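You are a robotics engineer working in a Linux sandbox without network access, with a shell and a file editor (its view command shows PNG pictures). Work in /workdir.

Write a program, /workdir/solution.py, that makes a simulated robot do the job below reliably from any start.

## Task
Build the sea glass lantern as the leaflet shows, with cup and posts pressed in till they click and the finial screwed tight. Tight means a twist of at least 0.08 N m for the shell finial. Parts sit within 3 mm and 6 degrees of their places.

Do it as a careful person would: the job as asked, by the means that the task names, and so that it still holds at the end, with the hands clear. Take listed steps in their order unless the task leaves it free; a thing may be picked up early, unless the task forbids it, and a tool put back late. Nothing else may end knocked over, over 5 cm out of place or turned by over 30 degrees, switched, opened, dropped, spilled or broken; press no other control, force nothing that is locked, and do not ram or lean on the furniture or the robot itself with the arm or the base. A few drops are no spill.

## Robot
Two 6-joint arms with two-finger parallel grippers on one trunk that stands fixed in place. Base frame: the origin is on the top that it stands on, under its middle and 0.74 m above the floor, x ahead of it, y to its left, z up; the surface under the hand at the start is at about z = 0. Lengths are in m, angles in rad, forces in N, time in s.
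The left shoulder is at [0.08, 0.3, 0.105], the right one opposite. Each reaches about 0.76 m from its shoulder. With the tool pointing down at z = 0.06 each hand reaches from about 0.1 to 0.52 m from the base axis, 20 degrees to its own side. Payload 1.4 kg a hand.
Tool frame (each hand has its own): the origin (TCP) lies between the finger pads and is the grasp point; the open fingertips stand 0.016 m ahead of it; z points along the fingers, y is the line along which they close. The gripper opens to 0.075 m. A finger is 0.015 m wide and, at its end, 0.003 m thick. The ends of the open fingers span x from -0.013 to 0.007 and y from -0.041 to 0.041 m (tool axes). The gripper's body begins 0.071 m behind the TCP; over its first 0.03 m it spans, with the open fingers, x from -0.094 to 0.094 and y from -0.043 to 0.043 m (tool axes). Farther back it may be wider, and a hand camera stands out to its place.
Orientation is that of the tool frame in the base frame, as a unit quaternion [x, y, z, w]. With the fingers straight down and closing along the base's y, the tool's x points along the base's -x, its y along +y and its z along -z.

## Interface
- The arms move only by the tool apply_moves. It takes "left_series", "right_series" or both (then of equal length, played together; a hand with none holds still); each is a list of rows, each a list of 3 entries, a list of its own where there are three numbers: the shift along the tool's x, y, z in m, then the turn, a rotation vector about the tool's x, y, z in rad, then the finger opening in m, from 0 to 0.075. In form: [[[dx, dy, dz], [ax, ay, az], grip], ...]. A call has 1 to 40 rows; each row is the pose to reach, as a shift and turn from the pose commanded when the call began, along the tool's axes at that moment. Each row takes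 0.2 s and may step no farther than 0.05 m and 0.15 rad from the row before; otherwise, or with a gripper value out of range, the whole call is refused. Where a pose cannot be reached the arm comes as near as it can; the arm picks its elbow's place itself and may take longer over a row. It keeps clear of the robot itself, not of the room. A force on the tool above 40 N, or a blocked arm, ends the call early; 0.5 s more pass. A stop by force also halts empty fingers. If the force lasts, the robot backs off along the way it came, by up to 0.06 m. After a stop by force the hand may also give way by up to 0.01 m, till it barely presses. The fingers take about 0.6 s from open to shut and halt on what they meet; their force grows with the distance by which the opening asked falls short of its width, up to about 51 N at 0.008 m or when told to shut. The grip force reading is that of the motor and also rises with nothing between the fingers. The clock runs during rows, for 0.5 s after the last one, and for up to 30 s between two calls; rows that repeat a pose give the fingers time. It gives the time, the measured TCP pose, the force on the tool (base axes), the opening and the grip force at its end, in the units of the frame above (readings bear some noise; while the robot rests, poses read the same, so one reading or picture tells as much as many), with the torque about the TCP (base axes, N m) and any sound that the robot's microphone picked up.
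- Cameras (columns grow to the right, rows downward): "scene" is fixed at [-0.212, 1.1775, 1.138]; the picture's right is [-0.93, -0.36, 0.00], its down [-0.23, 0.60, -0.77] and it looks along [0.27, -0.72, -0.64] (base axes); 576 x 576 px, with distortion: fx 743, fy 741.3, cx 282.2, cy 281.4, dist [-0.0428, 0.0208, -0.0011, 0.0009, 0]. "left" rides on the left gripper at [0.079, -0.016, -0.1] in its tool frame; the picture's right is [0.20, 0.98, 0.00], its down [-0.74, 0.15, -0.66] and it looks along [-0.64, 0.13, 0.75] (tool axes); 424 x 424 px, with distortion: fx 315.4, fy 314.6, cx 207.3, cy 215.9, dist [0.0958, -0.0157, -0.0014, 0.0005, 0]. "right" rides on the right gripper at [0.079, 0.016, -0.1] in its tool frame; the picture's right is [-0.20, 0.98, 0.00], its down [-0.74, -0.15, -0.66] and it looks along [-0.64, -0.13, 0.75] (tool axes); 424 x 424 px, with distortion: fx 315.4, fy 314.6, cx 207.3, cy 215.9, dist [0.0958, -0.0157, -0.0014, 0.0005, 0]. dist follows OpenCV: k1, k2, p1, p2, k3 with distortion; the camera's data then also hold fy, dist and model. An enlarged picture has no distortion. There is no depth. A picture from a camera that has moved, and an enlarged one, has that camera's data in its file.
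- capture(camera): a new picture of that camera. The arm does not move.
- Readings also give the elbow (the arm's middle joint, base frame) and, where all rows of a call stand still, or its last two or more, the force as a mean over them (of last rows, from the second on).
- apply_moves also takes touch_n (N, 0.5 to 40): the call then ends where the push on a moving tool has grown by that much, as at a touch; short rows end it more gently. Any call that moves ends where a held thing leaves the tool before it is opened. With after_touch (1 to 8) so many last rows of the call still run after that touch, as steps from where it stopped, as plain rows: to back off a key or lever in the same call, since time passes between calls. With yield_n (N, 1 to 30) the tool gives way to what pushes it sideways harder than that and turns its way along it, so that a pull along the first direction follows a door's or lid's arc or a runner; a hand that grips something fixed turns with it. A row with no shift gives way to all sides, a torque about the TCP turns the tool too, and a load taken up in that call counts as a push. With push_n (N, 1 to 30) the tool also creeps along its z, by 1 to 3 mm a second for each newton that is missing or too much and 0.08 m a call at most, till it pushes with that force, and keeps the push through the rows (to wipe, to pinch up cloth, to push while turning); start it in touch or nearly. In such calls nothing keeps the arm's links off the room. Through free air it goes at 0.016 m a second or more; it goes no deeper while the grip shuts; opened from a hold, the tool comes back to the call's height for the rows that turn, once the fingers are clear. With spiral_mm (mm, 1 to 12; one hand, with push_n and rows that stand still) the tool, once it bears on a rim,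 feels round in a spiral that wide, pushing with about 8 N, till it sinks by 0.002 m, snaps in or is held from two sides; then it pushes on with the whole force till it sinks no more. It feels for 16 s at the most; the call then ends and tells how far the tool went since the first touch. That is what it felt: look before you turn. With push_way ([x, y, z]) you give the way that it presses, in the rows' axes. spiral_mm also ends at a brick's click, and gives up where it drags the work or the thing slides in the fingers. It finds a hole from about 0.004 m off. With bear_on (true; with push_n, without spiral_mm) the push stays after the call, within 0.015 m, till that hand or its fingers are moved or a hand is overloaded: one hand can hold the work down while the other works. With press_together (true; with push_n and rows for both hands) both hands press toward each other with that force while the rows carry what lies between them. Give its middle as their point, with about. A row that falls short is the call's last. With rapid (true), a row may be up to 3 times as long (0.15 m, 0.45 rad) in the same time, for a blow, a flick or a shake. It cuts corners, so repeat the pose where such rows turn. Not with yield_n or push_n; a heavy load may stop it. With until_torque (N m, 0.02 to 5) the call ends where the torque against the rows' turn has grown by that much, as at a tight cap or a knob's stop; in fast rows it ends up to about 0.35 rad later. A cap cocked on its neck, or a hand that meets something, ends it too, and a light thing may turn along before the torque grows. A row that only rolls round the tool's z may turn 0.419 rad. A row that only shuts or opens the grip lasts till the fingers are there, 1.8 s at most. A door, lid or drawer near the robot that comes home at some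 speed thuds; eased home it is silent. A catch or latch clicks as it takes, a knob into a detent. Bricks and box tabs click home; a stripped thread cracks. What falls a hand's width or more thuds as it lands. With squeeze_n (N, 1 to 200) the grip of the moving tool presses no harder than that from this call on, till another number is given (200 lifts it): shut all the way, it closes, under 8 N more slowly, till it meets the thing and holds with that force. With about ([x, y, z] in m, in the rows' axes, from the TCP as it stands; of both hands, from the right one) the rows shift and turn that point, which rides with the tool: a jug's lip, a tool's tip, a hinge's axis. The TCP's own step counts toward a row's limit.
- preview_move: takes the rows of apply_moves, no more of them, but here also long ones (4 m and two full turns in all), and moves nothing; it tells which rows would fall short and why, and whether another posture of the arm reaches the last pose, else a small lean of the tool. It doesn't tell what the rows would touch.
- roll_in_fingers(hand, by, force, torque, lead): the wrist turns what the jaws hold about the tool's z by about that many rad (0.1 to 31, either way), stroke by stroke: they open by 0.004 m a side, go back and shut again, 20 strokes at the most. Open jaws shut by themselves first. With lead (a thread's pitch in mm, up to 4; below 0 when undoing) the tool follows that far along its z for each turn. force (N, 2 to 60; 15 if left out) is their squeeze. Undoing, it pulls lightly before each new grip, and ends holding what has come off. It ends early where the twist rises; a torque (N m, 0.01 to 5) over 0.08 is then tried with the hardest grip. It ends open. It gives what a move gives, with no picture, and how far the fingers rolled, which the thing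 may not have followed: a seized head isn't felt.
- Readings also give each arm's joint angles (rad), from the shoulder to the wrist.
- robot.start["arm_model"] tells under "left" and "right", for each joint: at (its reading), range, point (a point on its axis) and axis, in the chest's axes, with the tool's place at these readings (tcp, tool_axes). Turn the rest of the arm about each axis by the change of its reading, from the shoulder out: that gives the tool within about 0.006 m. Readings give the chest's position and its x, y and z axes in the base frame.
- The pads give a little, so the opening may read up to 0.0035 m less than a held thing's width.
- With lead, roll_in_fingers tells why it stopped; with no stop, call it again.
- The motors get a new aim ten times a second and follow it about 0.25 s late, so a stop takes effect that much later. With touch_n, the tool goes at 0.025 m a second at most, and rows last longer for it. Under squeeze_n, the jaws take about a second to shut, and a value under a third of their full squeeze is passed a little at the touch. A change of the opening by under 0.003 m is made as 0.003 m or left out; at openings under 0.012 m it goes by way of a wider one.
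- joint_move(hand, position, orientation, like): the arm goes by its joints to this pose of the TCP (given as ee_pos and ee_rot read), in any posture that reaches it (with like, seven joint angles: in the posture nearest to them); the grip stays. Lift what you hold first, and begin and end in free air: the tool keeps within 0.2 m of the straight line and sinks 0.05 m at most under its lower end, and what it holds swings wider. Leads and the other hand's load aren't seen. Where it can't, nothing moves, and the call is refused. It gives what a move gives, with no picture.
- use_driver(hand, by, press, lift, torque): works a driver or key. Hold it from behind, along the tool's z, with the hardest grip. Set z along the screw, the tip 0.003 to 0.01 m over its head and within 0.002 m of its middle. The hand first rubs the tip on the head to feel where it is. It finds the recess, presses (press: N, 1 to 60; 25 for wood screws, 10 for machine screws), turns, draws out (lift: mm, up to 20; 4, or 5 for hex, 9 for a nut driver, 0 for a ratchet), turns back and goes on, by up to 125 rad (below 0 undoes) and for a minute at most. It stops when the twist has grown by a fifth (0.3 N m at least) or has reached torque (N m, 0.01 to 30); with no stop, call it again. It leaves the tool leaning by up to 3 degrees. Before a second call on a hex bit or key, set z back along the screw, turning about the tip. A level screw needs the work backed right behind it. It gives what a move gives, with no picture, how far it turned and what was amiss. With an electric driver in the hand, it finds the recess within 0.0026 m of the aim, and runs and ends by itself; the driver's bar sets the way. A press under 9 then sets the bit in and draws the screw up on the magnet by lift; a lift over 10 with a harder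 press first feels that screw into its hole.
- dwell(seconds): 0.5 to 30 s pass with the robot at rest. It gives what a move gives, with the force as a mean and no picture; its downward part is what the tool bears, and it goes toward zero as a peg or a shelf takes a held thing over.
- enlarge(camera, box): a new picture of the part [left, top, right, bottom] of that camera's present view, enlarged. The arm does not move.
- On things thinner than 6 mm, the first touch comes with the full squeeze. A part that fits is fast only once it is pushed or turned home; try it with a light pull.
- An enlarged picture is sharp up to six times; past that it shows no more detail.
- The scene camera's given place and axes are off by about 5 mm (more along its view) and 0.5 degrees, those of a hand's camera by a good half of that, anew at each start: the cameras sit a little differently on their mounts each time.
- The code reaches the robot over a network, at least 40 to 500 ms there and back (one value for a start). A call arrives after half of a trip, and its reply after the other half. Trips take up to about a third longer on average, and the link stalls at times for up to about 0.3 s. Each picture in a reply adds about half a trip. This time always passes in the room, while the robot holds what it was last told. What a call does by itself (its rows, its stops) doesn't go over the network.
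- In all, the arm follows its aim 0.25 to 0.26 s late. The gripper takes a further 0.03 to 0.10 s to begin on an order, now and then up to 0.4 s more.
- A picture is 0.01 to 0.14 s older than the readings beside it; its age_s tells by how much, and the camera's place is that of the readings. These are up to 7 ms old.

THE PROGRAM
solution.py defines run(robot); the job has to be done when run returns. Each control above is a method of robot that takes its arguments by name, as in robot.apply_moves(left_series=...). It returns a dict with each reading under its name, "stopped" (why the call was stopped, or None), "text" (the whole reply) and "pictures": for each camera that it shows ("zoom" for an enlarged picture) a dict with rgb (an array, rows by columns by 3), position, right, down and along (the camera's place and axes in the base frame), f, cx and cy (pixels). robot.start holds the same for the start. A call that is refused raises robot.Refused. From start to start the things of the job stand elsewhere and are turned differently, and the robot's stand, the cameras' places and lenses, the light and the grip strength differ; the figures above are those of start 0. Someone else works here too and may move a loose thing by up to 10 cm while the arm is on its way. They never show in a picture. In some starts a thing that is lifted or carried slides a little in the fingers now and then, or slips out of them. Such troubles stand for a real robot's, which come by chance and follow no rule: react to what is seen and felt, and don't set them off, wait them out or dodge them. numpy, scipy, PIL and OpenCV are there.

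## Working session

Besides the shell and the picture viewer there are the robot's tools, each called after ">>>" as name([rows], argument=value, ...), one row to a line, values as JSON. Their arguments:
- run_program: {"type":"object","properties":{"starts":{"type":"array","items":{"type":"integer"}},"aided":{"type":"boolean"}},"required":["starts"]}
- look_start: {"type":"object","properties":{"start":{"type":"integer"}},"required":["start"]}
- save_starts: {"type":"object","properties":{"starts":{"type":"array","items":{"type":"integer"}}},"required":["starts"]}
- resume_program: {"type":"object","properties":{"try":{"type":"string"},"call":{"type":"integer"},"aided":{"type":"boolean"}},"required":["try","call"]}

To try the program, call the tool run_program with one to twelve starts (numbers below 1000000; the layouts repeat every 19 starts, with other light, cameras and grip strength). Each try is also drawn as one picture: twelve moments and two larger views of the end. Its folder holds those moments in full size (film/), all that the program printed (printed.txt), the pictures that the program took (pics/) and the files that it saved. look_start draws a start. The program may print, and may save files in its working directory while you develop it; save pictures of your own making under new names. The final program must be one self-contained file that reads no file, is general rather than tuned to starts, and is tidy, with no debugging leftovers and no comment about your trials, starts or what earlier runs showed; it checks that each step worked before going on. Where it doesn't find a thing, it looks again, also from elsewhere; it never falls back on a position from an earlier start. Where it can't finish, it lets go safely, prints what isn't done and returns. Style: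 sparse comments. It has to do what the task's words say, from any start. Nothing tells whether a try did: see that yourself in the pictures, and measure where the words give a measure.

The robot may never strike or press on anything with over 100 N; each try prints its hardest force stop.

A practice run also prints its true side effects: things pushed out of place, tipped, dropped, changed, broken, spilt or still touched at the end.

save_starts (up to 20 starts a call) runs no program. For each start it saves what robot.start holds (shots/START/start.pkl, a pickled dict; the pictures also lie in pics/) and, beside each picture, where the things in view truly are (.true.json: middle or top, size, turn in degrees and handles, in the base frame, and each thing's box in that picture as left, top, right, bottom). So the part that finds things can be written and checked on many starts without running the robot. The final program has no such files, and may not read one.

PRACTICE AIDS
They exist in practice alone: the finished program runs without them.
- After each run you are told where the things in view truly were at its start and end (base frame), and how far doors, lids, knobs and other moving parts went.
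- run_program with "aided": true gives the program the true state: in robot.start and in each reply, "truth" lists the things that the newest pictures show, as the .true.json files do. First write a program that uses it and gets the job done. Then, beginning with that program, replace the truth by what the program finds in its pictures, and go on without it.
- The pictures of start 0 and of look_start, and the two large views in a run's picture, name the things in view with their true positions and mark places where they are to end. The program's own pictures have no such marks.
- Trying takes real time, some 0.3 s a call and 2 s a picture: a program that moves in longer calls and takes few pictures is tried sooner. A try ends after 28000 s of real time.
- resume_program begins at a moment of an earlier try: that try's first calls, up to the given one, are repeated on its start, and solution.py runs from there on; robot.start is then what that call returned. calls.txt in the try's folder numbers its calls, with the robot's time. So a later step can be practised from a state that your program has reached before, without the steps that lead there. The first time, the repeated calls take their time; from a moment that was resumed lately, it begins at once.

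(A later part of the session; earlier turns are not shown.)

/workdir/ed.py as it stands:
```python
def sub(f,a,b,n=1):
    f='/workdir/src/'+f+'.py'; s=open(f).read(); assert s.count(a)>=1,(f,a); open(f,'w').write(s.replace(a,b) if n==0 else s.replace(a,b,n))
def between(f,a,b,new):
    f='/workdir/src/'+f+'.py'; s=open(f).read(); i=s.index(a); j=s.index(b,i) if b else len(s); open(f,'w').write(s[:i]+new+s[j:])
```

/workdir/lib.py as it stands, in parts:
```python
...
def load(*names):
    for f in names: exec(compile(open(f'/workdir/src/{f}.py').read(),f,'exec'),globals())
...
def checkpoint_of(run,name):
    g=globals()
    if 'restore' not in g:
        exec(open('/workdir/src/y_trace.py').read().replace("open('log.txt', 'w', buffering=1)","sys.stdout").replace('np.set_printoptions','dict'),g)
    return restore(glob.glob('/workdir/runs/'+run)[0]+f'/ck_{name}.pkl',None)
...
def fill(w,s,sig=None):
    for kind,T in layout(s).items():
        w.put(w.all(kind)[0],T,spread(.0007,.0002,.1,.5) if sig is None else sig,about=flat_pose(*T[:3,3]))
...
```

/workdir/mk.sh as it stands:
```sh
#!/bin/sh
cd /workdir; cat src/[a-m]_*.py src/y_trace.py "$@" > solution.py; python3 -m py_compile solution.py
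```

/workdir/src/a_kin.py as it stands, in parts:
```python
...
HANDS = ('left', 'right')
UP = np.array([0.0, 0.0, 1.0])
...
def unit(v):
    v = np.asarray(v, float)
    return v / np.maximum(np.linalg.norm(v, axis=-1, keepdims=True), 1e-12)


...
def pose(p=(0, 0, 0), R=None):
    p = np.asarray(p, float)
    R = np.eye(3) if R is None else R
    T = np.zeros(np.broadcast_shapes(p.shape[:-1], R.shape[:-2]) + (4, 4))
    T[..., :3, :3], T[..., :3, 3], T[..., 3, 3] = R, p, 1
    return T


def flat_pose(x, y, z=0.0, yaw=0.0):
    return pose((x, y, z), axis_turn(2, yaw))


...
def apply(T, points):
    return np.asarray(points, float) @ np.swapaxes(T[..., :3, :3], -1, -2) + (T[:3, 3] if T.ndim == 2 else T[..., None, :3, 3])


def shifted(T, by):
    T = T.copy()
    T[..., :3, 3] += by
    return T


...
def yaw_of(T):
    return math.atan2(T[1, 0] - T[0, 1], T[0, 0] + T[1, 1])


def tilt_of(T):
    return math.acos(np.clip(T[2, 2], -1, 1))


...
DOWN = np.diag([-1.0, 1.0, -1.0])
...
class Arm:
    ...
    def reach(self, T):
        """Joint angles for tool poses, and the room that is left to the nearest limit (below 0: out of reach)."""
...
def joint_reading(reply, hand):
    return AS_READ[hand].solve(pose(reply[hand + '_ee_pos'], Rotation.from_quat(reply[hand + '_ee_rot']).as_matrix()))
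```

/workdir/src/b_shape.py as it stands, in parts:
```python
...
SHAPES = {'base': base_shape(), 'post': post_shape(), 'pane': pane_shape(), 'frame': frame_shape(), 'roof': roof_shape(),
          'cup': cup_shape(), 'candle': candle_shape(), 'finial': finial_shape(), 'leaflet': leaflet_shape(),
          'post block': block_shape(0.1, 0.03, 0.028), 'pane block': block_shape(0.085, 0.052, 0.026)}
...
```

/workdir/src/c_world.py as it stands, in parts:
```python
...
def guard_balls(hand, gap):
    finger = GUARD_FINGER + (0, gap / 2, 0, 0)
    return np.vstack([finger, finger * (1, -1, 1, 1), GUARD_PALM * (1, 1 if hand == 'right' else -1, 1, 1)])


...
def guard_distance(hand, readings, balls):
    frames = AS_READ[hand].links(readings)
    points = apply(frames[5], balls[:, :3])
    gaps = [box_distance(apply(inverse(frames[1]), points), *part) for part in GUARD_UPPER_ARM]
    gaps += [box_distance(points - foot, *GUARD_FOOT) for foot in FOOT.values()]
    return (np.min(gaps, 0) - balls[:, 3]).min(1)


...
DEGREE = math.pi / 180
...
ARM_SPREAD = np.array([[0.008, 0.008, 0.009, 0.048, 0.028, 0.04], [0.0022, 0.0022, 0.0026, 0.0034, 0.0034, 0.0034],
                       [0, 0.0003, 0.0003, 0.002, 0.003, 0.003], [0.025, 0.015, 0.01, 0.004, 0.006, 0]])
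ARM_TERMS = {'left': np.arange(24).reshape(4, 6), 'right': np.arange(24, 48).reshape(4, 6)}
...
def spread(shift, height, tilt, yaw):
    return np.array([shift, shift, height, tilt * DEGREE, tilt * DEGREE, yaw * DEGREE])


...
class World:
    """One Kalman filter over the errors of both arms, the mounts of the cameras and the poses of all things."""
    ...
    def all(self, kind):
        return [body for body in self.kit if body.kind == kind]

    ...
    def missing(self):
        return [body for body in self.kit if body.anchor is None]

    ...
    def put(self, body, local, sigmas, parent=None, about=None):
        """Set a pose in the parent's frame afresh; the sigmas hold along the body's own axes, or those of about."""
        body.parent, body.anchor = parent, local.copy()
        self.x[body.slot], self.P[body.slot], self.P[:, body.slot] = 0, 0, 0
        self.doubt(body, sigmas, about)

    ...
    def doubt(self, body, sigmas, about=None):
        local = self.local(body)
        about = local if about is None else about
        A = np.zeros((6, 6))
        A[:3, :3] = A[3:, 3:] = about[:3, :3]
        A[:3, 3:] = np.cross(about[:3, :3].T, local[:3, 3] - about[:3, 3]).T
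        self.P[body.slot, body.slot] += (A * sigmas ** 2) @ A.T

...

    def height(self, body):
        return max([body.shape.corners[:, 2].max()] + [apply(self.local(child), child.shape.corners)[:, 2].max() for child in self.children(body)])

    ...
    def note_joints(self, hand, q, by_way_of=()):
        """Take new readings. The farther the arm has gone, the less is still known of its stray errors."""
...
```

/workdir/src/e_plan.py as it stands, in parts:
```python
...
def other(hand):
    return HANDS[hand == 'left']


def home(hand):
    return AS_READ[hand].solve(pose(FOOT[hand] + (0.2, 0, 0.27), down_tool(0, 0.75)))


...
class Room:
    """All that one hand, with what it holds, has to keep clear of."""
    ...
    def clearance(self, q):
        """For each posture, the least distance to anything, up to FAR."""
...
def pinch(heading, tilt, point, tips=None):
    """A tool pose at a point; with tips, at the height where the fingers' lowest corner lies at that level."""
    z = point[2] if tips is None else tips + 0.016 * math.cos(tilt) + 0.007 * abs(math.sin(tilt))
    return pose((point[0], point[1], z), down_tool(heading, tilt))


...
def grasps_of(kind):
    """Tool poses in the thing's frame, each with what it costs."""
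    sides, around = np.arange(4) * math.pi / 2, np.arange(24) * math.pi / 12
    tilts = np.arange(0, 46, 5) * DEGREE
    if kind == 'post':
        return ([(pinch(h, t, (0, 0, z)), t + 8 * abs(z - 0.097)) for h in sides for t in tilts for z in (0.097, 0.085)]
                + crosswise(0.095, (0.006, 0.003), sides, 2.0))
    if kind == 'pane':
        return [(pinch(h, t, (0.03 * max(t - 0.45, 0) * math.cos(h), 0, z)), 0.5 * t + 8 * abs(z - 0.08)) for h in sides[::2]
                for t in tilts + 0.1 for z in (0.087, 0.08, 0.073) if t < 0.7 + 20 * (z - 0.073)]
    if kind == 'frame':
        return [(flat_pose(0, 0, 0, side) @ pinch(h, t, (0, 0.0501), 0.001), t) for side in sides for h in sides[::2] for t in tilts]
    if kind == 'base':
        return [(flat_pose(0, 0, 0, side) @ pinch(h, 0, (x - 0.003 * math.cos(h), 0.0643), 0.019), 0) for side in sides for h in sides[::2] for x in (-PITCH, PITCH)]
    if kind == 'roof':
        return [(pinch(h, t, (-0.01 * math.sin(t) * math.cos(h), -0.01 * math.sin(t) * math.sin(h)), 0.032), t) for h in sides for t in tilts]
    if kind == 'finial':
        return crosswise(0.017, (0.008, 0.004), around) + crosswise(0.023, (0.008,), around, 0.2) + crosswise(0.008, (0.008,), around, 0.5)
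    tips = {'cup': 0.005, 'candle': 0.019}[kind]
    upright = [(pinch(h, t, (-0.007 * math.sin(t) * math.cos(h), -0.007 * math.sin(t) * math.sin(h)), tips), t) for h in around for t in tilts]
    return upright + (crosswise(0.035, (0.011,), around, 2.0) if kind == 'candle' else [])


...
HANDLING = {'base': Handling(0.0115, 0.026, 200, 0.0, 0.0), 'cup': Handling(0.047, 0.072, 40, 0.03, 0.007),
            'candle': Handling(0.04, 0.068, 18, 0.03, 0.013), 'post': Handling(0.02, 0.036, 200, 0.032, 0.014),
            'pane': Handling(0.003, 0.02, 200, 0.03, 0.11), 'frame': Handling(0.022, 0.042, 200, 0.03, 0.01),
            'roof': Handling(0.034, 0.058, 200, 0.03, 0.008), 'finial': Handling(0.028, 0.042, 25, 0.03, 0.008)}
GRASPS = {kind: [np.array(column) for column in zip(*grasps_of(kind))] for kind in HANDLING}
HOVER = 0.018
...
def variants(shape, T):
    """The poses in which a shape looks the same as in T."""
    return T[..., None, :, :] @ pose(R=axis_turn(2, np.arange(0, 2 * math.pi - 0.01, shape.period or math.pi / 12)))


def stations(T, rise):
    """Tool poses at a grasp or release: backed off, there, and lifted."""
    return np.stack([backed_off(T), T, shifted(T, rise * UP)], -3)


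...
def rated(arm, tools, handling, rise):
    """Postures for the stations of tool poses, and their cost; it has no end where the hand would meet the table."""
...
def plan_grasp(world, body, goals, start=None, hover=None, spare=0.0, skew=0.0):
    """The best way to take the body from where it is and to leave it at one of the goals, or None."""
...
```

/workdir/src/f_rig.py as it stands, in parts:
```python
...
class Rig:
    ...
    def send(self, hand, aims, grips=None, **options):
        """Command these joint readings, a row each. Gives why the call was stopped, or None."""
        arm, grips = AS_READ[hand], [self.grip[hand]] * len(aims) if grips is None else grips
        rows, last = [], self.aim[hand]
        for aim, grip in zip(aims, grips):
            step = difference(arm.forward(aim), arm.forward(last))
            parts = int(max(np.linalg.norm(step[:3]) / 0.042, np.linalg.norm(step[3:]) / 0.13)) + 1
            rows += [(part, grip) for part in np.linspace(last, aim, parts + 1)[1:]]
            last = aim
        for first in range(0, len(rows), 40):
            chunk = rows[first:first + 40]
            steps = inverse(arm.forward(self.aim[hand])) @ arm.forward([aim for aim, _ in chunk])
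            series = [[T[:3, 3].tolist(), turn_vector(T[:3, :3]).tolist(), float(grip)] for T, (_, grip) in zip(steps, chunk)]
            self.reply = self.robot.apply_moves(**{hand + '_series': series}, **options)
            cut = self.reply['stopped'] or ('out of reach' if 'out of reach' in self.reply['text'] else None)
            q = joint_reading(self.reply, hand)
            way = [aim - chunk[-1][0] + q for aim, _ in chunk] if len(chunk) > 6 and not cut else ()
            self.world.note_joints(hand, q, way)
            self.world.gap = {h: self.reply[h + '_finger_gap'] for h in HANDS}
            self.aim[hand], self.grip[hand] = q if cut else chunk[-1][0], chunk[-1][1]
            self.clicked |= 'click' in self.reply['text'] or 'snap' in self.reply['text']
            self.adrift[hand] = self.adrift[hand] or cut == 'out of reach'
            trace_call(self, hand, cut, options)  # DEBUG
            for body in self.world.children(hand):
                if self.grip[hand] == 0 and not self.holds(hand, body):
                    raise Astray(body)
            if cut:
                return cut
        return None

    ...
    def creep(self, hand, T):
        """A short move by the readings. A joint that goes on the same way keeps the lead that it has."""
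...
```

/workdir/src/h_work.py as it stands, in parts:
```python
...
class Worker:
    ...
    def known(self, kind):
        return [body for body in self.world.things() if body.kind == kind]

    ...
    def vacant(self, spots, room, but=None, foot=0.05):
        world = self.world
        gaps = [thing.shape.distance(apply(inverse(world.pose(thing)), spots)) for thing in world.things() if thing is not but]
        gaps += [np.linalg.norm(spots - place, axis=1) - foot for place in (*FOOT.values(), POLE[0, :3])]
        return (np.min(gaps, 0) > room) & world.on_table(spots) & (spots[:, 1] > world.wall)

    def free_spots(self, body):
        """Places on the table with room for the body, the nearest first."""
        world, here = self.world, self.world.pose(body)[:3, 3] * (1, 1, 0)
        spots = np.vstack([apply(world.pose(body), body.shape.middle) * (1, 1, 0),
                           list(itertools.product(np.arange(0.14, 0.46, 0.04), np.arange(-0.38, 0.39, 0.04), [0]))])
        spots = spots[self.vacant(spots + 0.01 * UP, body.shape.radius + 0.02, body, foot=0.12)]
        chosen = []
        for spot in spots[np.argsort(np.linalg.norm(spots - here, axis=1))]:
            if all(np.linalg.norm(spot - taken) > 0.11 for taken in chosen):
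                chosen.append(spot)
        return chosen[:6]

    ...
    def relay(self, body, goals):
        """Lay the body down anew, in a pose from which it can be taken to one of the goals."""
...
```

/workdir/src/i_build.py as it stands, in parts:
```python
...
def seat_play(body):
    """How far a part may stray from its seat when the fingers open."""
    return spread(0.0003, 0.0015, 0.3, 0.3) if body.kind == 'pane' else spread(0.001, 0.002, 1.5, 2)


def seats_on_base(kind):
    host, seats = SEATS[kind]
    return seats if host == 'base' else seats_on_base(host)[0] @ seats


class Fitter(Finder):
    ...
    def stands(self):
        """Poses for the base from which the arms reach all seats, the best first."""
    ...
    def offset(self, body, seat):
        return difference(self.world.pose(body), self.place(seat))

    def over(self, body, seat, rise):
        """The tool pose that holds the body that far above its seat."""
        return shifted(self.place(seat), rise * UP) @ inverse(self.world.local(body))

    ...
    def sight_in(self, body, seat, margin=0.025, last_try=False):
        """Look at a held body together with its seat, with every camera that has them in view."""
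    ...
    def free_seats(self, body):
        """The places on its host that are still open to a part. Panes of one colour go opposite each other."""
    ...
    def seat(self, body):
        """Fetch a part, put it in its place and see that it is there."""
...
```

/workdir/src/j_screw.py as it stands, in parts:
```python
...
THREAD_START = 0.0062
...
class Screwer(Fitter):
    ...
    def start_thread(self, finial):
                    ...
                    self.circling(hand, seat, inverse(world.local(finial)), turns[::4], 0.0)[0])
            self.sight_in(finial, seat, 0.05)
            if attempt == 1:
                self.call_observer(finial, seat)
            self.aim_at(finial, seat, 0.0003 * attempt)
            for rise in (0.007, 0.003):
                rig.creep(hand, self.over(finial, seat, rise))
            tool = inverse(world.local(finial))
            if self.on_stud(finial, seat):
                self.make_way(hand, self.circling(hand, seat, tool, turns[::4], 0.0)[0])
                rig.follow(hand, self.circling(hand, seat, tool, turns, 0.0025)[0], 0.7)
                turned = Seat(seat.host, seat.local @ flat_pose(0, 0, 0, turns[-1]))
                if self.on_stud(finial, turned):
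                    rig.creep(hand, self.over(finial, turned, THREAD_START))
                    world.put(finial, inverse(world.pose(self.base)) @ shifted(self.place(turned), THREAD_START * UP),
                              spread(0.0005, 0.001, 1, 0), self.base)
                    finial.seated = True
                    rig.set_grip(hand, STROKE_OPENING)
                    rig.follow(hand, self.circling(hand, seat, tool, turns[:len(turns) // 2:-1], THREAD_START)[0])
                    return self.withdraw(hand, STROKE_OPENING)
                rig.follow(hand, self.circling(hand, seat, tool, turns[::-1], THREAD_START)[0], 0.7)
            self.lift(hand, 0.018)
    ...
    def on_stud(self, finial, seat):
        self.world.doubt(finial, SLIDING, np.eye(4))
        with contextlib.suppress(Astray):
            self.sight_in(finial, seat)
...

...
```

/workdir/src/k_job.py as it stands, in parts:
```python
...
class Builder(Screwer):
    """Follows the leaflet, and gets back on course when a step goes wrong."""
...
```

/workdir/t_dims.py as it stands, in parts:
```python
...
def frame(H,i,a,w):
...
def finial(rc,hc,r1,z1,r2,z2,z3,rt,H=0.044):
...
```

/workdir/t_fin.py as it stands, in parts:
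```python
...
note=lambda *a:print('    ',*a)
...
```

```bash
cd /workdir && cat > t_roof.py <<'E'
exec(open('lib.py').read())
k=checkpoint_of('028_start59','trouble369'); w=k.world
r=k.known('roof')[0]; print(w.pose(r)[:3,3],yaw_of(w.pose(r))/DEGREE)
tools,costs=GRASPS['roof']; H=HANDLING['roof']
for hand in HANDS:
    arm=w.arm(hand); q,c=rated(arm,w.pose(r)@tools,H,H.lift)
    room=Room(w,hand,H.opening,[r],())
    for i in np.flatnonzero(np.isfinite(c)):
        goals=w.pose(k.known('frame')[0])@k.free_seats(r)
        pl,more=rated(arm,goals@tools[i],H,H.entry+HOVER)
        print(hand,i,'tilt %.0f'%(tilt_of(w.pose(r)@tools[i]@pose(R=DOWN))/DEGREE),q[i,1].round(2),'guard',guard_distance(hand,q[i]-arm.offsets,guard_balls(hand,H.opening)),'clear',room.clearance(q[i]),np.isfinite(more).sum())
E
OMP_NUM_THREADS=1 python3 t_roof.py; cat src/a_kin.py | sed -n 90,193p
```

```text
[ 0.1831 -0.2773  0.0002] 6.745210050708163
left 37 tilt 35 [-1.36  0.95  0.83  0.76 -0.06 -0.07] guard [0.0561 0.038  0.0505] clear [-0.0276 -0.0266 -0.0265] 1
left 38 tilt 40 [-1.36  0.83  1.07  0.54 -0.07 -0.07] guard [0.0538 0.037  0.0505] clear [-0.0305 -0.0234 -0.0233] 1
left 39 tilt 45 [-1.35  0.76  1.26  0.35 -0.08 -0.07] guard [0.0515 0.0343 0.0502] clear [-0.0225 -0.0234 -0.0234] 1
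right 0 tilt 0 [ 0.18 -0.33  2.42  1.07  0.   -0.06] guard [ 0.0184 -0.0133  0.0056] clear [ 0.0134 -0.0183  0.0006] 0
right 1 tilt 5 [ 0.19 -0.44  2.46  1.04 -0.   -0.07] guard [ 0.0125 -0.0206 -0.0019] clear [ 0.0075 -0.0256 -0.0069] 0
right 2 tilt 10 [ 0.19 -0.54  2.51  1.01 -0.01 -0.07] guard [ 0.0064 -0.0272 -0.0099] clear [ 0.0014 -0.0322 -0.0149] 0
right 3 tilt 15 [ 0.2  -0.65  2.55  0.99 -0.02 -0.08] guard [ 0.0003 -0.0329 -0.0175] clear [-0.0047 -0.0379 -0.0225] 0
right 4 tilt 20 [ 0.21 -0.77  2.6   0.97 -0.03 -0.09] guard [-0.0051 -0.0366 -0.0244] clear [-0.0101 -0.0416 -0.0294] 0
right 10 tilt 0 [ 0.51 -0.49  2.5   1.14  0.01  1.18] guard [0.0251 0.0059 0.0158] clear [0.0201 0.0009 0.0089] 0
right 11 tilt 5 [ 0.41 -0.53  2.51  1.14  0.09  1.28] guard [0.023  0.0047 0.0149] clear [ 0.018  -0.0003  0.0099] 0
right 12 tilt 10 [ 0.3  -0.55  2.51  1.16  0.18  1.39] guard [0.0215 0.0039 0.014 ] clear [ 0.0165 -0.0011  0.009 ] 0
right 13 tilt 15 [ 0.18 -0.55  2.5   1.18  0.26  1.51] guard [0.0208 0.0035 0.0131] clear [ 0.0158 -0.0015  0.0081] 0
right 30 tilt 0 [-0.13 -0.52  2.52  1.15 -0.   -1.32] guard [0.0186 0.0012 0.0112] clear [ 0.0136 -0.0065  0.0062] 0
right 31 tilt 5 [-0.01 -0.54  2.51  1.17 -0.09 -1.44] guard [0.0186 0.0014 0.0112] clear [ 0.0136 -0.0164  0.0062] 0
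right 32 tilt 10 [ 0.1  -0.55  2.51  1.19 -0.17 -1.56] guard [0.0194 0.0022 0.0114] clear [ 0.0144 -0.0255  0.0007] 0


def down_tool(heading, tilt):
    """Tool axes: fingers down and leaning by tilt toward the heading, closing across the heading."""
    return axis_turn(2, heading) @ axis_turn(1, -np.asarray(tilt, float)) @ DOWN


# ---------------------------------------------------------------- arms

DOWN = np.diag([-1.0, 1.0, -1.0])
FOOT = {'left': np.array([0.06, 0.3, 0.0]), 'right': np.array([0.06, -0.3, 0.0])}
SHOULDER = np.array([0.02, 0.0, 0.105])
UPPER_ARM = np.array([0.0, 0.0, 0.264])
FOREARM = np.array([0.245, 0.0, 0.06])
WRIST = np.array([0.0, 0.0, -0.074])
WRIST_TO_TCP = np.array([0.044, 0.0, 0.1663])
JOINT_LOW = np.array([-2.58, -1.535, 0.035, -1.535, -1.535, -2.059])
JOINT_HIGH = np.array([2.58, 2.059, 3.054, 1.535, 1.535, 2.059])
LIMIT_ROOM = 0.03
LINK_MASSES = ((1, 1, 1.2, (0, 0, 0.158)), (2, 2, 0.9, (0.122, 0, 0.03)), (3, 3, 0.45, (0.05, 0, -0.05)),
               (5, 5, 0.9, (-0.044, 0, -0.1)))


def links(q):
    """Frames of the turret, upper arm, forearm, wrist, hand and tool, from the arm's foot."""
    q = np.asarray(q, float)
    R0 = axis_turn(2, q[..., 0])
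    R1 = R0 @ axis_turn(1, q[..., 1])
    R2 = R1 @ axis_turn(1, q[..., 2] - math.pi / 2)
    R3 = R2 @ axis_turn(1, q[..., 3] - math.pi / 2)
    R4 = R3 @ axis_turn(0, q[..., 4])
    R5 = R4 @ axis_turn(2, q[..., 5]) @ DOWN
    shoulder = R0 @ SHOULDER
    elbow = shoulder + R1 @ UPPER_ARM
    wrist = elbow + R2 @ FOREARM
    centre = wrist + R3 @ WRIST
    return [pose(R=R0), pose(shoulder, R1), pose(elbow, R2), pose(wrist, R3), pose(centre, R4), pose(centre + R5 @ WRIST_TO_TCP, R5)]


def joint_lines(frames):
    """A point on each joint's axis, and the axis."""
    which = ((0, 2), (1, 1), (2, 1), (3, 1), (4, 0), (4, 2))
    return (np.stack([frames[k][..., :3, 3] for k, _ in which], -2),
            np.stack([frames[k][..., :3, axis] for k, axis in which], -2))


def gravity_load(q):
    """The torque that the arm's weight puts on each joint."""
    frames = links(q)
    points, axes = joint_lines(frames)
    load = np.zeros(np.shape(q))
    for link, last_joint, mass, middle in LINK_MASSES:
        lever = apply(frames[link], [middle]) - points
        load[..., :last_joint + 1] += (np.cross(lever, -9.81 * mass * UP) * axes).sum(-1)[..., :last_joint + 1]
    return load


class Arm:
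    """An arm whose foot and joint angles differ from its readings by the given errors."""

    def __init__(self, hand, foot_error=(0,) * 6, offsets=0.0):
        self.hand, self.foot = hand, nudged(pose(FOOT[hand]), np.asarray(foot_error, float))
        self.offsets, self.low, self.high = offsets, JOINT_LOW + offsets, JOINT_HIGH + offsets

    def links(self, q):
        return [self.foot @ frame for frame in links(q)]

    def forward(self, q):
        return self.foot @ links(q)[-1]

    def reach(self, T):
        """Joint angles for tool poses, and the room that is left to the nearest limit (below 0: out of reach)."""
        T = inverse(self.foot) @ T
        R = T[..., :3, :3]
        centre = T[..., :3, 3] - R @ WRIST_TO_TCP
        q0 = np.arctan2(centre[..., 1], centre[..., 0])
        M = axis_turn(2, -q0) @ R @ DOWN
        pitch = np.arctan2(M[..., 0, 2], M[..., 2, 2])
        q4 = np.arcsin(np.clip(-M[..., 1, 2], -1, 1))
        q5 = np.arctan2(M[..., 1, 0], M[..., 1, 1])
        radius = np.hypot(centre[..., 0], centre[..., 1])
        x = radius - SHOULDER[0] - WRIST[2] * np.sin(pitch)
        z = centre[..., 2] - SHOULDER[2] - WRIST[2] * np.cos(pitch)
        a, b = UPPER_ARM[2], np.linalg.norm(FOREARM)
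        bend = np.arccos(np.clip((x * x + z * z - a * a - b * b) / (2 * a * b), -1, 1))
        q1 = np.arctan2(x, z) - np.arctan2(b * np.sin(bend), a + b * np.cos(bend))
        q2 = bend + math.atan2(FOREARM[2], FOREARM[0])
        q = np.stack([q0, q1, q2, wrap(pitch + math.pi - q1 - q2), q4, q5], -1)
        room = np.minimum(q - self.low, self.high - q).min(-1)
        return q, np.minimum(room, np.minimum(bend - 0.3, (radius - 0.07) * 10)) - LIMIT_ROOM

    def solve(self, T):
        return self.reach(T)[0]

    def jacobian(self, q, point):
        points, axes = joint_lines(self.links(q))
        return np.c_[np.cross(axes, point - points), axes].T


AS_READ = {hand: Arm(hand) for hand in HANDS}


def joint_reading(reply, hand):
    return AS_READ[hand].solve(pose(reply[hand + '_ee_pos'], Rotation.from_quat(reply[hand + '_ee_rot']).as_matrix()))
```

```bash
cd /workdir && python3 - <<'E'
from ed import *
sub('f_rig','''            self.world.note_joints(hand, q, way)
''','''            self.world.note_joints(hand, q, way)
            self.world.note_joints(other(hand), joint_reading(self.reply, other(hand)))
''')
sub('j_screw','''            if self.on_stud(finial, seat):
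''','''            if self.on_stud(finial, seat) or self.lifts_roof(finial, seat):
''')
sub('j_screw','''                if self.on_stud(finial, turned):
''','''                if self.on_stud(finial, turned) or self.lifts_roof(finial, turned):
''')
sub('j_screw','''    def height(self''','''    def lifts_roof(self, finial, seat):
        """Raise the finial by less than the roof's depth in the frame. If the thread has it, the roof comes along and is set back."""
        world, hand, roof = self.world, finial.parent, seat.host
        lowered, local = self.over(finial, seat, 0.003), world.local(roof)
        self.rig.creep(hand, self.over(finial, seat, THREAD_START + 0.0055))
        world.doubt(roof, spread(0.001, 0.005, 2, 1))
        with contextlib.suppress(Astray):
            self.sight_in(finial, seat)
        caught = self.offset(finial, seat)[2] < THREAD_START + 0.0025
        note('   lifts roof', caught, self.offset(finial, seat) * 1000)  # DEBUG
        if caught:
            self.rig.creep(hand, lowered)
        world.put(roof, local, seat_play(roof), roof.parent)
        return caught

    def height(self''')
sub('e_plan','''    tilts = np.arange(0, 46, 5) * DEGREE
''','''    tilts = np.arange(0, 46, 5) * DEGREE
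    either_way = np.r_[tilts, -tilts[2:7:2]]
''')
sub('e_plan','''pinch(h, t, (0, 0.0501), 0.001), t) for side in sides for h in sides[::2] for t in tilts]''','''pinch(h, t, (0, 0.0501), 0.001), max(t, -3 * t)) for side in sides for h in sides[::2] for t in either_way]''')
sub('e_plan','''0.032), t) for h in sides for t in tilts]''','''0.032), max(t, -3 * t))
                for h in sides for t in either_way]''')
sub('e_plan','''tips), t) for h in around for t in tilts]''','''tips), max(t, -3 * t))
               for h in around for t in either_way]''')
E
cat t_fin.py; OMP_NUM_THREADS=1 python3 t_roof.py
```

```text
exec(open('lib.py').read())
note=lambda *a:print('    ',*a)
WALL={}
for s in (map(int,sys.argv[1:]) if sys.argv[1:] else range(19)):
    st=pickle.load(open(f'shots/{s}/start.pkl','rb')); w=World(st); fill(w,s)
    if w.all('leaflet')[0].anchor is None: w.put(w.all('leaflet')[0],flat_pose(0.615,-0.045),spread(0,0,0,0))
    for b in w.kit: b.checked=True
    for h in HANDS: w.q[h]=home(h)
    w.wall=-0.485 if s in (6,10,11,13,16,18) else -0.58
    k=Builder.__new__(Builder); k.world=w
    if w.missing(): print(s,'missing',[str(b) for b in w.missing()]); 
    if not k.known('finial') or not k.known('base') or not k.known('roof') or not k.known('frame'): continue
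    base=k.base; stand=k.stands()[0]; w.put(base,stand,spread(0,0,0,0))
    for b in w.missing():
        if b.kind in RACKS: w.put(b,flat_pose(2,2),spread(0,0,0,0))
    for kind in ('cup','candle','post','pane','frame','roof'):
        for b,L in zip(w.all(kind),seats_on_base(kind)): w.put(b,L,spread(0,0,0,0),base)
    f=k.known('finial')[0]; goals=variants(f.shape,stand@seats_on_base('finial'))[0]; t=time.time()
    g=plan_grasp(w,f,goals)
    print(s,'wall %.2f'%w.wall,'base',stand[:2,3],w.pose(f)[:2,3],w.pose(f)[:2,2],g and (g.hand,round(tilt_of(g.tool@pose(R=DOWN))/DEGREE),g.postures[1].round(2),g.skew),'%.1fs'%(time.time()-t))
    if not g:
        k.take=lambda b,g:print('     take',g.hand,g.postures[1].round(2),g.skew); k.set_down=lambda b,r:None
        try: k.relay(f,goals)
        except Failed as e: print(e)
        print('     %.1fs'%(time.time()-t))
[ 0.1831 -0.2773  0.0002] 6.745210050708163
left 46 tilt 35 [-1.36  0.95  0.83  0.76 -0.06 -0.07] guard [0.0561 0.038  0.0505] clear [-0.0276 -0.0266 -0.0265] 1
left 47 tilt 40 [-1.36  0.83  1.07  0.54 -0.07 -0.07] guard [0.0538 0.037  0.0505] clear [-0.0305 -0.0234 -0.0233] 1
left 48 tilt 45 [-1.35  0.76  1.26  0.35 -0.08 -0.07] guard [0.0515 0.0343 0.0502] clear [-0.0225 -0.0234 -0.0234] 1
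right 0 tilt 0 [ 0.18 -0.33  2.42  1.07  0.   -0.06] guard [ 0.0184 -0.0133  0.0056] clear [ 0.0134 -0.0183  0.0006] 0
right 1 tilt 5 [ 0.19 -0.44  2.46  1.04 -0.   -0.07] guard [ 0.0125 -0.0206 -0.0019] clear [ 0.0075 -0.0256 -0.0069] 0
right 2 tilt 10 [ 0.19 -0.54  2.51  1.01 -0.01 -0.07] guard [ 0.0064 -0.0272 -0.0099] clear [ 0.0014 -0.0322 -0.0149] 0
right 3 tilt 15 [ 0.2  -0.65  2.55  0.99 -0.02 -0.08] guard [ 0.0003 -0.0329 -0.0175] clear [-0.0047 -0.0379 -0.0225] 0
right 4 tilt 20 [ 0.21 -0.77  2.6   0.97 -0.03 -0.09] guard [-0.0051 -0.0366 -0.0244] clear [-0.0101 -0.0416 -0.0294] 0
right 10 tilt 10 [ 0.17 -0.14  2.31  1.15  0.01 -0.05] guard [0.0293 0.0046 0.0154] clear [ 0.0243 -0.0004  0.0104] 0
right 13 tilt 0 [ 0.51 -0.49  2.5   1.14  0.01  1.18] guard [0.0251 0.0059 0.0158] clear [0.0201 0.0009 0.0089] 0
right 14 tilt 5 [ 0.41 -0.53  2.51  1.14  0.09  1.28] guard [0.023  0.0047 0.0149] clear [ 0.018  -0.0003  0.0099] 0
right 15 tilt 10 [ 0.3  -0.55  2.51  1.16  0.18  1.39] guard [0.0215 0.0039 0.014 ] clear [ 0.0165 -0.0011  0.009 ] 0
right 16 tilt 15 [ 0.18 -0.55  2.5   1.18  0.26  1.51] guard [0.0208 0.0035 0.0131] clear [ 0.0158 -0.0015  0.0081] 0
right 23 tilt 10 [ 0.69 -0.38  2.48  1.14 -0.14  0.99] guard [0.0307 0.0096 0.0186] clear [ 0.006  -0.0098 -0.0044] 0
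right 24 tilt 20 [ 0.83 -0.23  2.45  1.16 -0.26  0.83] guard [0.035  0.0142 0.021 ] clear [-0.0124 -0.0215 -0.0169] 0
right 25 tilt 30 [ 0.93 -0.07  2.42  1.19 -0.35  0.7 ] guard [0.0389 0.0196 0.023 ] clear [-0.0171 -0.0325 -0.0267] 0
right 39 tilt 0 [-0.13 -0.52  2.52  1.15 -0.   -1.32] guard [0.0186 0.0012 0.0112] clear [ 0.0136 -0.0065  0.0062] 0
right 40 tilt 5 [-0.01 -0.54  2.51  1.17 -0.09 -1.44] guard [0.0186 0.0014 0.0112] clear [ 0.0136 -0.0164  0.0062] 0
right 41 tilt 10 [ 0.1  -0.55  2.51  1.19 -0.17 -1.56] guard [0.0194 0.0022 0.0114] clear [ 0.0144 -0.0255  0.0007] 0
right 49 tilt 10 [-0.33 -0.43  2.51  1.15  0.16 -1.12] guard [0.0208 0.002  0.0114] clear [ 0.0158 -0.003   0.0064] 0
right 50 tilt 20 [-0.49 -0.3   2.5   1.15  0.28 -0.94] guard [0.0236 0.0041 0.0115] clear [ 0.0186 -0.0009  0.0065] 0
right 51 tilt 30 [-0.6  -0.14  2.48  1.17  0.38 -0.78] guard [0.0254 0.0074 0.0118] clear [0.0204 0.0024 0.0068] 0
```

```bash
cd /workdir && cat >> t_roof.py <<'E'
arm=w.arm('right')
for i in (10,11,12): print(arm.reach(stations(w.pose(r)@tools[i],H.lift)))
k.take=lambda b,g:print('     take',g.hand,g.postures[1].round(2),g.skew); k.set_down=lambda b,r:None
k.relay(r,goals)
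E
OMP_NUM_THREADS=1 python3 t_roof.py | tail -12
```

```text
right 51 tilt 30 [-0.6  -0.14  2.48  1.17  0.38 -0.78] guard [0.0254 0.0074 0.0118] clear [0.0204 0.0024 0.0068] 0
(array([[ 0.1675, -0.1508,  2.0652,  1.4107,  0.011 , -0.0486],
       [ 0.171 , -0.1372,  2.3149,  1.1473,  0.0117, -0.052 ],
       [ 0.1705, -0.1734,  2.2204,  1.2781,  0.0116, -0.0515]]), array([0.0611, 0.3245, 0.1937]))
(array([[ 0.1602,  0.0562,  1.9536,  1.4898,  0.0167, -0.0391],
       [ 0.1648,  0.0482,  2.2176,  1.2338,  0.0184, -0.0434],
       [ 0.1644,  0.003 ,  2.1353,  1.3612,  0.0182, -0.043 ]]), array([-0.018 ,  0.238 ,  0.1106]))
(array([[ 0.1553,  0.2547,  1.8443,  1.5751,  0.0208, -0.0313],
       [ 0.1605,  0.225 ,  2.1251,  1.3239,  0.0234, -0.0359],
       [ 0.1601,  0.1717,  2.0567,  1.4456,  0.0232, -0.0355]]), array([-0.1033,  0.1479,  0.0262]))
   0 relay roof [0.22 0.1  0.  ] [0. 0. 1.]
     take right [-0.6  -0.14  2.48  1.17  0.38 -0.78] 0.0
```

```bash
cd /workdir && cat > t_reach.py <<'E'
exec(open('lib.py').read())
note=lambda *a:None
moved=float(sys.argv[1]); rng=np.random.default_rng(int(sys.argv[2]))
for s in (map(int,sys.argv[3:]) if sys.argv[3:] else range(19)):
    st=pickle.load(open(f'shots/{s}/start.pkl','rb')); w=World(st); fill(w,s)
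    for h in HANDS: w.x[ARM_TERMS[h][0]]=rng.normal(0,ARM_SPREAD[0]*0.8); w.x[ARM_TERMS[h][3][:3]]=rng.normal(0,0.004,3)
    if w.all('leaflet')[0].anchor is None: w.put(w.all('leaflet')[0],flat_pose(0.615,-0.045),spread(0,0,0,0))
    for b in w.kit: b.checked=True
    for h in HANDS: w.q[h]=home(h)
    w.wall=-0.485 if s in (6,10,11,13,16,18) else -0.58
    k=Builder.__new__(Builder); k.world=w
    if w.missing(): print(s,'missing',[str(b) for b in w.missing()]); 
    for b in w.missing():
        w.put(b,flat_pose(2,2),spread(0,0,0,0))
    base=k.base; stand=next(filter(k.serves,k.stands()[:40]),None)
    if stand is None: print(s,'NO STAND'); continue
    w.put(base,stand,spread(0,0,0,0)); out=[]
    for kind in ('cup','candle','post','pane','frame','roof','finial'):
        for b,L in zip(w.all(kind),seats_on_base(kind)):
            if kind not in('post','pane') and w.pose(b)[0,3]<1:
                if moved:
                    T=w.pose(b)
                    for _ in range(100):
                        d=rng.uniform(0.04,moved)*unit(np.r_[rng.normal(size=2),0]); mid=apply(T,b.shape.middle)*(1,1,0)+d
                        if k.vacant(mid[None]+0.01*UP,b.shape.radius+0.012,b,foot=0.06)[0] and mid[0]>0.1: break
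                    else: d=0*d
                    w.put(b,shifted(T,d),spread(0,0,0,0))
                goals=variants(b.shape,stand@seats_on_base(kind))[0]; t=time.time()
                g=plan_grasp(w,b,goals); res=g and g.hand[0]
                if not g:
                    got=[]; k.take=lambda b,g:got.append(g); k.set_down=lambda b,r:None
                    try: k.relay(b,goals); res='relay'+got[0].hand[0]
                    except Failed as e: res='FAIL'+str(w.pose(b)[:2,3].round(3))
                out.append(f'{kind}:{res}'+('(%.0fs)'%(time.time()-t) if time.time()-t>8 else ''))
            w.put(b,L,spread(0,0,0,0),base)
    print(s,*out,flush=True)
E
(OMP_NUM_THREADS=1 python3 t_reach.py 0 1 > /tmp/r1.txt 2>&1 &  OMP_NUM_THREADS=1 python3 t_reach.py 0.1 2 > /tmp/r2.txt 2>&1; wait); cat /tmp/r1.txt /tmp/r2.txt
```

```text
0 cup:r candle:l frame:l roof:l finial:r
1 cup:r candle:r frame:l roof:r finial:relayr
2 cup:r candle:r frame:l roof:relayr finial:r
3 cup:l candle:l frame:l roof:l finial:relayr
4 cup:r candle:r frame:l roof:r finial:r
5 cup:r candle:l frame:l roof:r finial:relayr
6 cup:r candle:l frame:l roof:l finial:relayr
7 cup:l candle:l frame:l roof:r finial:relayr
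8 cup:r candle:l frame:l roof:r finial:relayr
9 cup:r candle:r frame:r roof:r finial:relayr
10 cup:r candle:l frame:l roof:r finial:r
11 missing ['candle']
11 cup:r frame:l roof:r finial:r
12 cup:r candle:l frame:l roof:l finial:r
13 cup:l candle:l frame:l roof:l finial:relayr
14 cup:l candle:r frame:l roof:r finial:relayr
15 cup:l candle:l frame:l roof:r finial:relayr
16 cup:l candle:l frame:l roof:r finial:r
17 cup:r candle:r frame:l roof:r finial:relayr
18 cup:l candle:l frame:l roof:r finial:r
0 cup:r candle:l frame:l roof:l finial:relayr
1 cup:r candle:r frame:r roof:r finial:relayr
2 cup:r candle:r frame:l roof:relayr finial:r
3 cup:l candle:l frame:l roof:l finial:relayr
4 cup:r candle:r frame:l roof:r finial:relayr
5 cup:r candle:r frame:r roof:FAIL[ 0.237 -0.326] finial:relayr
6 cup:r candle:l frame:l roof:r finial:relayr
7 cup:l candle:l frame:l roof:r finial:relayr
8 cup:r candle:l frame:l roof:r finial:r
9 cup:r candle:r frame:l roof:r finial:relayr
10 cup:r candle:l frame:l roof:r finial:relayr
11 missing ['candle']
11 cup:r frame:l roof:r finial:r
12 cup:r candle:l frame:r roof:r finial:relayr
13 cup:l candle:l frame:l roof:l finial:relayr
14 cup:l candle:r frame:l roof:r finial:relayr
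15 cup:l candle:l frame:r roof:l finial:relayr
16 cup:l candle:l frame:l roof:l finial:r
17 cup:r candle:r frame:l roof:r finial:relayr
18 cup:l candle:l frame:l roof:r finial:r
```

```bash
cd /workdir && sed -e 's/except Failed as e: res=/except Failed as e:\n                        dbg(k,b,goals); res=/' t_reach.py > t_reach2.py && python3 - <<'E'
s=open('/workdir/t_reach2.py').read()
s=s.replace("note=lambda *a:None","""note=lambda *a:None
def dbg(k,r,goals):
    w=k.world; tools,costs=GRASPS[r.kind]; H=HANDLING[r.kind]
    print(w.pose(r)[:3,3],yaw_of(w.pose(r))/DEGREE,'base',w.pose(k.base)[:2,3],k.free_spots(r))
    for hand in HANDS:
        arm=w.arm(hand); q,c=rated(arm,w.pose(r)@tools,H,H.lift)
        room=Room(w,hand,H.opening,[r],())
        for i in np.flatnonzero(np.isfinite(c))[:40]:
            pl,more=rated(arm,goals@tools[i],H,H.entry+HOVER)
            print(hand,i,'tilt %.0f'%(tilt_of(w.pose(r)@tools[i]@pose(R=DOWN))/DEGREE),q[i,1].round(2),'guard',guard_distance(hand,q[i]-arm.offsets,guard_balls(hand,H.opening)),'clear',room.clearance(q[i]),np.isfinite(more).sum())
""")
open('/workdir/t_reach2.py','w').write(s)
E
OMP_NUM_THREADS=1 python3 t_reach2.py 0.1 2 0 1 2 3 4 5 | tail -50
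```

```text
0 cup:r candle:l frame:l roof:l finial:relayr
1 cup:r candle:r frame:r roof:r finial:relayr
2 cup:r candle:r frame:l roof:relayr finial:r
3 cup:l candle:l frame:l roof:l finial:relayr
4 cup:r candle:r frame:l roof:r finial:relayr
[ 0.2373 -0.326   0.    ] 100.0 base [ 0.2255 -0.083 ] []
right 0 tilt 0 [ 0.09 -0.34  2.43  1.07  0.    1.65] guard [0.0666 0.0491 0.054 ] clear [0.05   0.0351 0.049 ] 0
right 1 tilt 5 [ 0.01 -0.33  2.41  1.09  0.09  1.74] guard [0.0676 0.049  0.0555] clear [0.05   0.0352 0.05  ] 0
right 2 tilt 10 [-0.08 -0.31  2.39  1.12  0.17  1.83] guard [0.0685 0.0495 0.0573] clear [0.05   0.0353 0.05  ] 0
right 10 tilt 10 [ 0.27 -0.32  2.46  1.04 -0.17  1.48] guard [0.0656 0.0511 0.0527] clear [0.0456 0.0353 0.0477] 0
right 11 tilt 20 [ 0.42 -0.25  2.47  1.02 -0.33  1.31] guard [0.0644 0.0552 0.0531] clear [0.0204 0.016  0.0278] 0
right 12 tilt 30 [ 0.55 -0.14  2.48  1.03 -0.48  1.14] guard [0.0614 0.0571 0.0553] clear [-0.0008 -0.0175 -0.0004] 0
right 26 tilt 0 [-0.36 -0.22  2.35  1.03 -0.   -1.04] guard [0.0773 0.0633 0.0676] clear [0.05   0.0351 0.05  ] 0
right 27 tilt 5 [-0.29 -0.27  2.37  1.02 -0.08 -1.11] guard [0.0743 0.0606 0.0652] clear [0.0467 0.0352 0.05  ] 0
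right 28 tilt 10 [-0.21 -0.31  2.39  1.01 -0.16 -1.18] guard [0.0713 0.0582 0.063 ] clear [0.0348 0.0353 0.0433] 0
right 29 tilt 15 [-0.13 -0.34  2.4   1.01 -0.25 -1.25] guard [0.0684 0.0561 0.0608] clear [0.0247 0.035  0.035 ] 0
right 30 tilt 20 [-0.05 -0.36  2.41  1.02 -0.34 -1.33] guard [0.0658 0.0542 0.0588] clear [0.0132 0.0275 0.0275] 0
right 31 tilt 25 [ 0.04 -0.36  2.43  1.03 -0.43 -1.42] guard [0.0634 0.0527 0.057 ] clear [0.0007 0.021  0.021 ] 1
right 32 tilt 30 [ 0.13 -0.35  2.43  1.05 -0.52 -1.52] guard [0.0614 0.0516 0.0554] clear [-0.0129  0.0154  0.0154] 1
right 33 tilt 35 [ 0.22 -0.33  2.44  1.07 -0.61 -1.62] guard [0.0598 0.0509 0.0539] clear [-0.0263  0.0108  0.0108] 1
right 34 tilt 40 [ 0.3  -0.29  2.44  1.11 -0.69 -1.73] guard [0.0588 0.0506 0.0528] clear [-0.0306  0.0102  0.0072] 1
right 36 tilt 10 [-0.48 -0.11  2.3   1.07  0.13 -0.91] guard [0.0839 0.0693 0.0726] clear [0.05   0.0353 0.05  ] 0
right 37 tilt 20 [-0.57  0.03  2.24  1.13  0.25 -0.79] guard [0.0903 0.0757 0.0765] clear [0.0408 0.0345 0.05  ] 0
right 38 tilt 30 [-0.64  0.17  2.18  1.2   0.34 -0.68] guard [0.0947 0.0815 0.0789] clear [0.0043 0.0219 0.0401] 0
right 39 tilt 0 [-0.09 -0.13  2.27  1.01 -0.    0.26] guard [0.0471 0.0244 0.0344] clear [0.0421 0.0194 0.0294] 0
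right 40 tilt 5 [-0.11 -0.22  2.33  0.96  0.02  0.28] guard [0.0412 0.0173 0.0267] clear [0.0362 0.0123 0.0217] 0
right 41 tilt 10 [-0.13 -0.31  2.39  0.91  0.05  0.3 ] guard [0.0319 0.0095 0.0197] clear [0.0269 0.0045 0.0147] 0
right 42 tilt 15 [-0.15 -0.4   2.45  0.86  0.08  0.32] guard [0.0212 0.0008 0.0129] clear [ 0.0162 -0.0042  0.0079] 0
right 43 tilt 20 [-0.19 -0.5   2.51  0.82  0.12  0.34] guard [ 0.0113 -0.0081  0.0054] clear [ 0.0063 -0.0131  0.0004] 0
right 44 tilt 25 [-0.22 -0.59  2.56  0.78  0.16  0.36] guard [ 0.0027 -0.0153 -0.003 ] clear [-0.0023 -0.0203 -0.008 ] 1
right 45 tilt 30 [-0.27 -0.69  2.62  0.74  0.21  0.39] guard [-0.0048 -0.0196 -0.0119] clear [-0.0098 -0.0246 -0.0169] 1
right 46 tilt 35 [-0.32 -0.79  2.68  0.71  0.27  0.42] guard [-0.0115 -0.02   -0.0198] clear [-0.0165 -0.025  -0.0248] 1
right 47 tilt 40 [-0.38 -0.89  2.74  0.69  0.34  0.45] guard [-0.0168 -0.0164 -0.0248] clear [-0.0218 -0.0214 -0.0298] 1
right 49 tilt 10 [-0.06  0.05  2.15  1.12 -0.04  0.23] guard [0.0558 0.0398 0.0474] clear [0.05   0.0348 0.0424] 0
right 50 tilt 20 [-0.03  0.22  2.03  1.24 -0.07  0.2 ] guard [0.0592 0.0523 0.0514] clear [0.05   0.0345 0.0464] 0
5 cup:r candle:r frame:r roof:FAIL[ 0.237 -0.326] finial:relayr
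```

```bash
cd /workdir && python3 - <<'E'
from ed import *
sub('h_work','''        """Places on the table with room for the body, the nearest first."""''','''        """Places on the table with room for the body, the roomy and near ones first."""''')
sub('h_work','''        spots = spots[self.vacant(spots + 0.01 * UP, body.shape.radius + 0.02, body, foot=0.12)]
        chosen = []
        for spot in spots[np.argsort(np.linalg.norm(spots - here, axis=1))]:
            if all(np.linalg.norm(spot - taken) > 0.11 for taken in chosen):
                chosen.append(spot)
''','''        spots = spots[self.vacant(spots + 0.01 * UP, body.shape.radius + 0.002, body, foot=0.07)]
        cramped, chosen = ~self.vacant(spots + 0.01 * UP, body.shape.radius + 0.02, body, foot=0.12), []
        for spot in spots[np.argsort(np.linalg.norm(spots - here, axis=1) + 0.3 * cramped)]:
            if all(np.linalg.norm(spot - taken) > 0.1 for taken in chosen):
                chosen.append(spot)
''')
E
python3 - <<'E'
exec(open('/workdir/lib.py').read())
for k,s in SHAPES.items(): print(k,round(s.radius,4),s.middle)
E
(OMP_NUM_THREADS=1 python3 t_reach2.py 0.1 3 > /tmp/r1.txt 2>&1 &  OMP_NUM_THREADS=1 python3 t_reach2.py 0.1 2 > /tmp/r2.txt 2>&1; wait); grep -h "cup:" /tmp/r1.txt /tmp/r2.txt | grep -E "FAIL|\(|roof:relay|cup:relay|frame:relay|candle:relay"
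```

```text
base 0.1004 [0.     0.     0.0165]
post 0.0636 [0.    0.    0.062]
pane 0.0636 [0.    0.    0.049]
frame 0.0865 [-0.    -0.     0.006]
roof 0.0802 [0.     0.     0.0293]
cup 0.0264 [0.    0.    0.012]
candle 0.0314 [0.    0.    0.025]
finial 0.0253 [0.    0.    0.022]
leaflet 0.2656 [0.     0.     0.1325]
post block 0.1053 [0.    0.    0.014]
pane block 0.1005 [0.    0.    0.013]
5 cup:r candle:l frame:l roof:relayr finial:FAIL[ 0.256 -0.571](45s)
2 cup:r candle:r frame:l roof:relayr finial:r
5 cup:r candle:r frame:r roof:relayr finial:relayr
```

```bash
cd /workdir && ./mk.sh && cp -r src old/src_029
```

```text
(no output)
```

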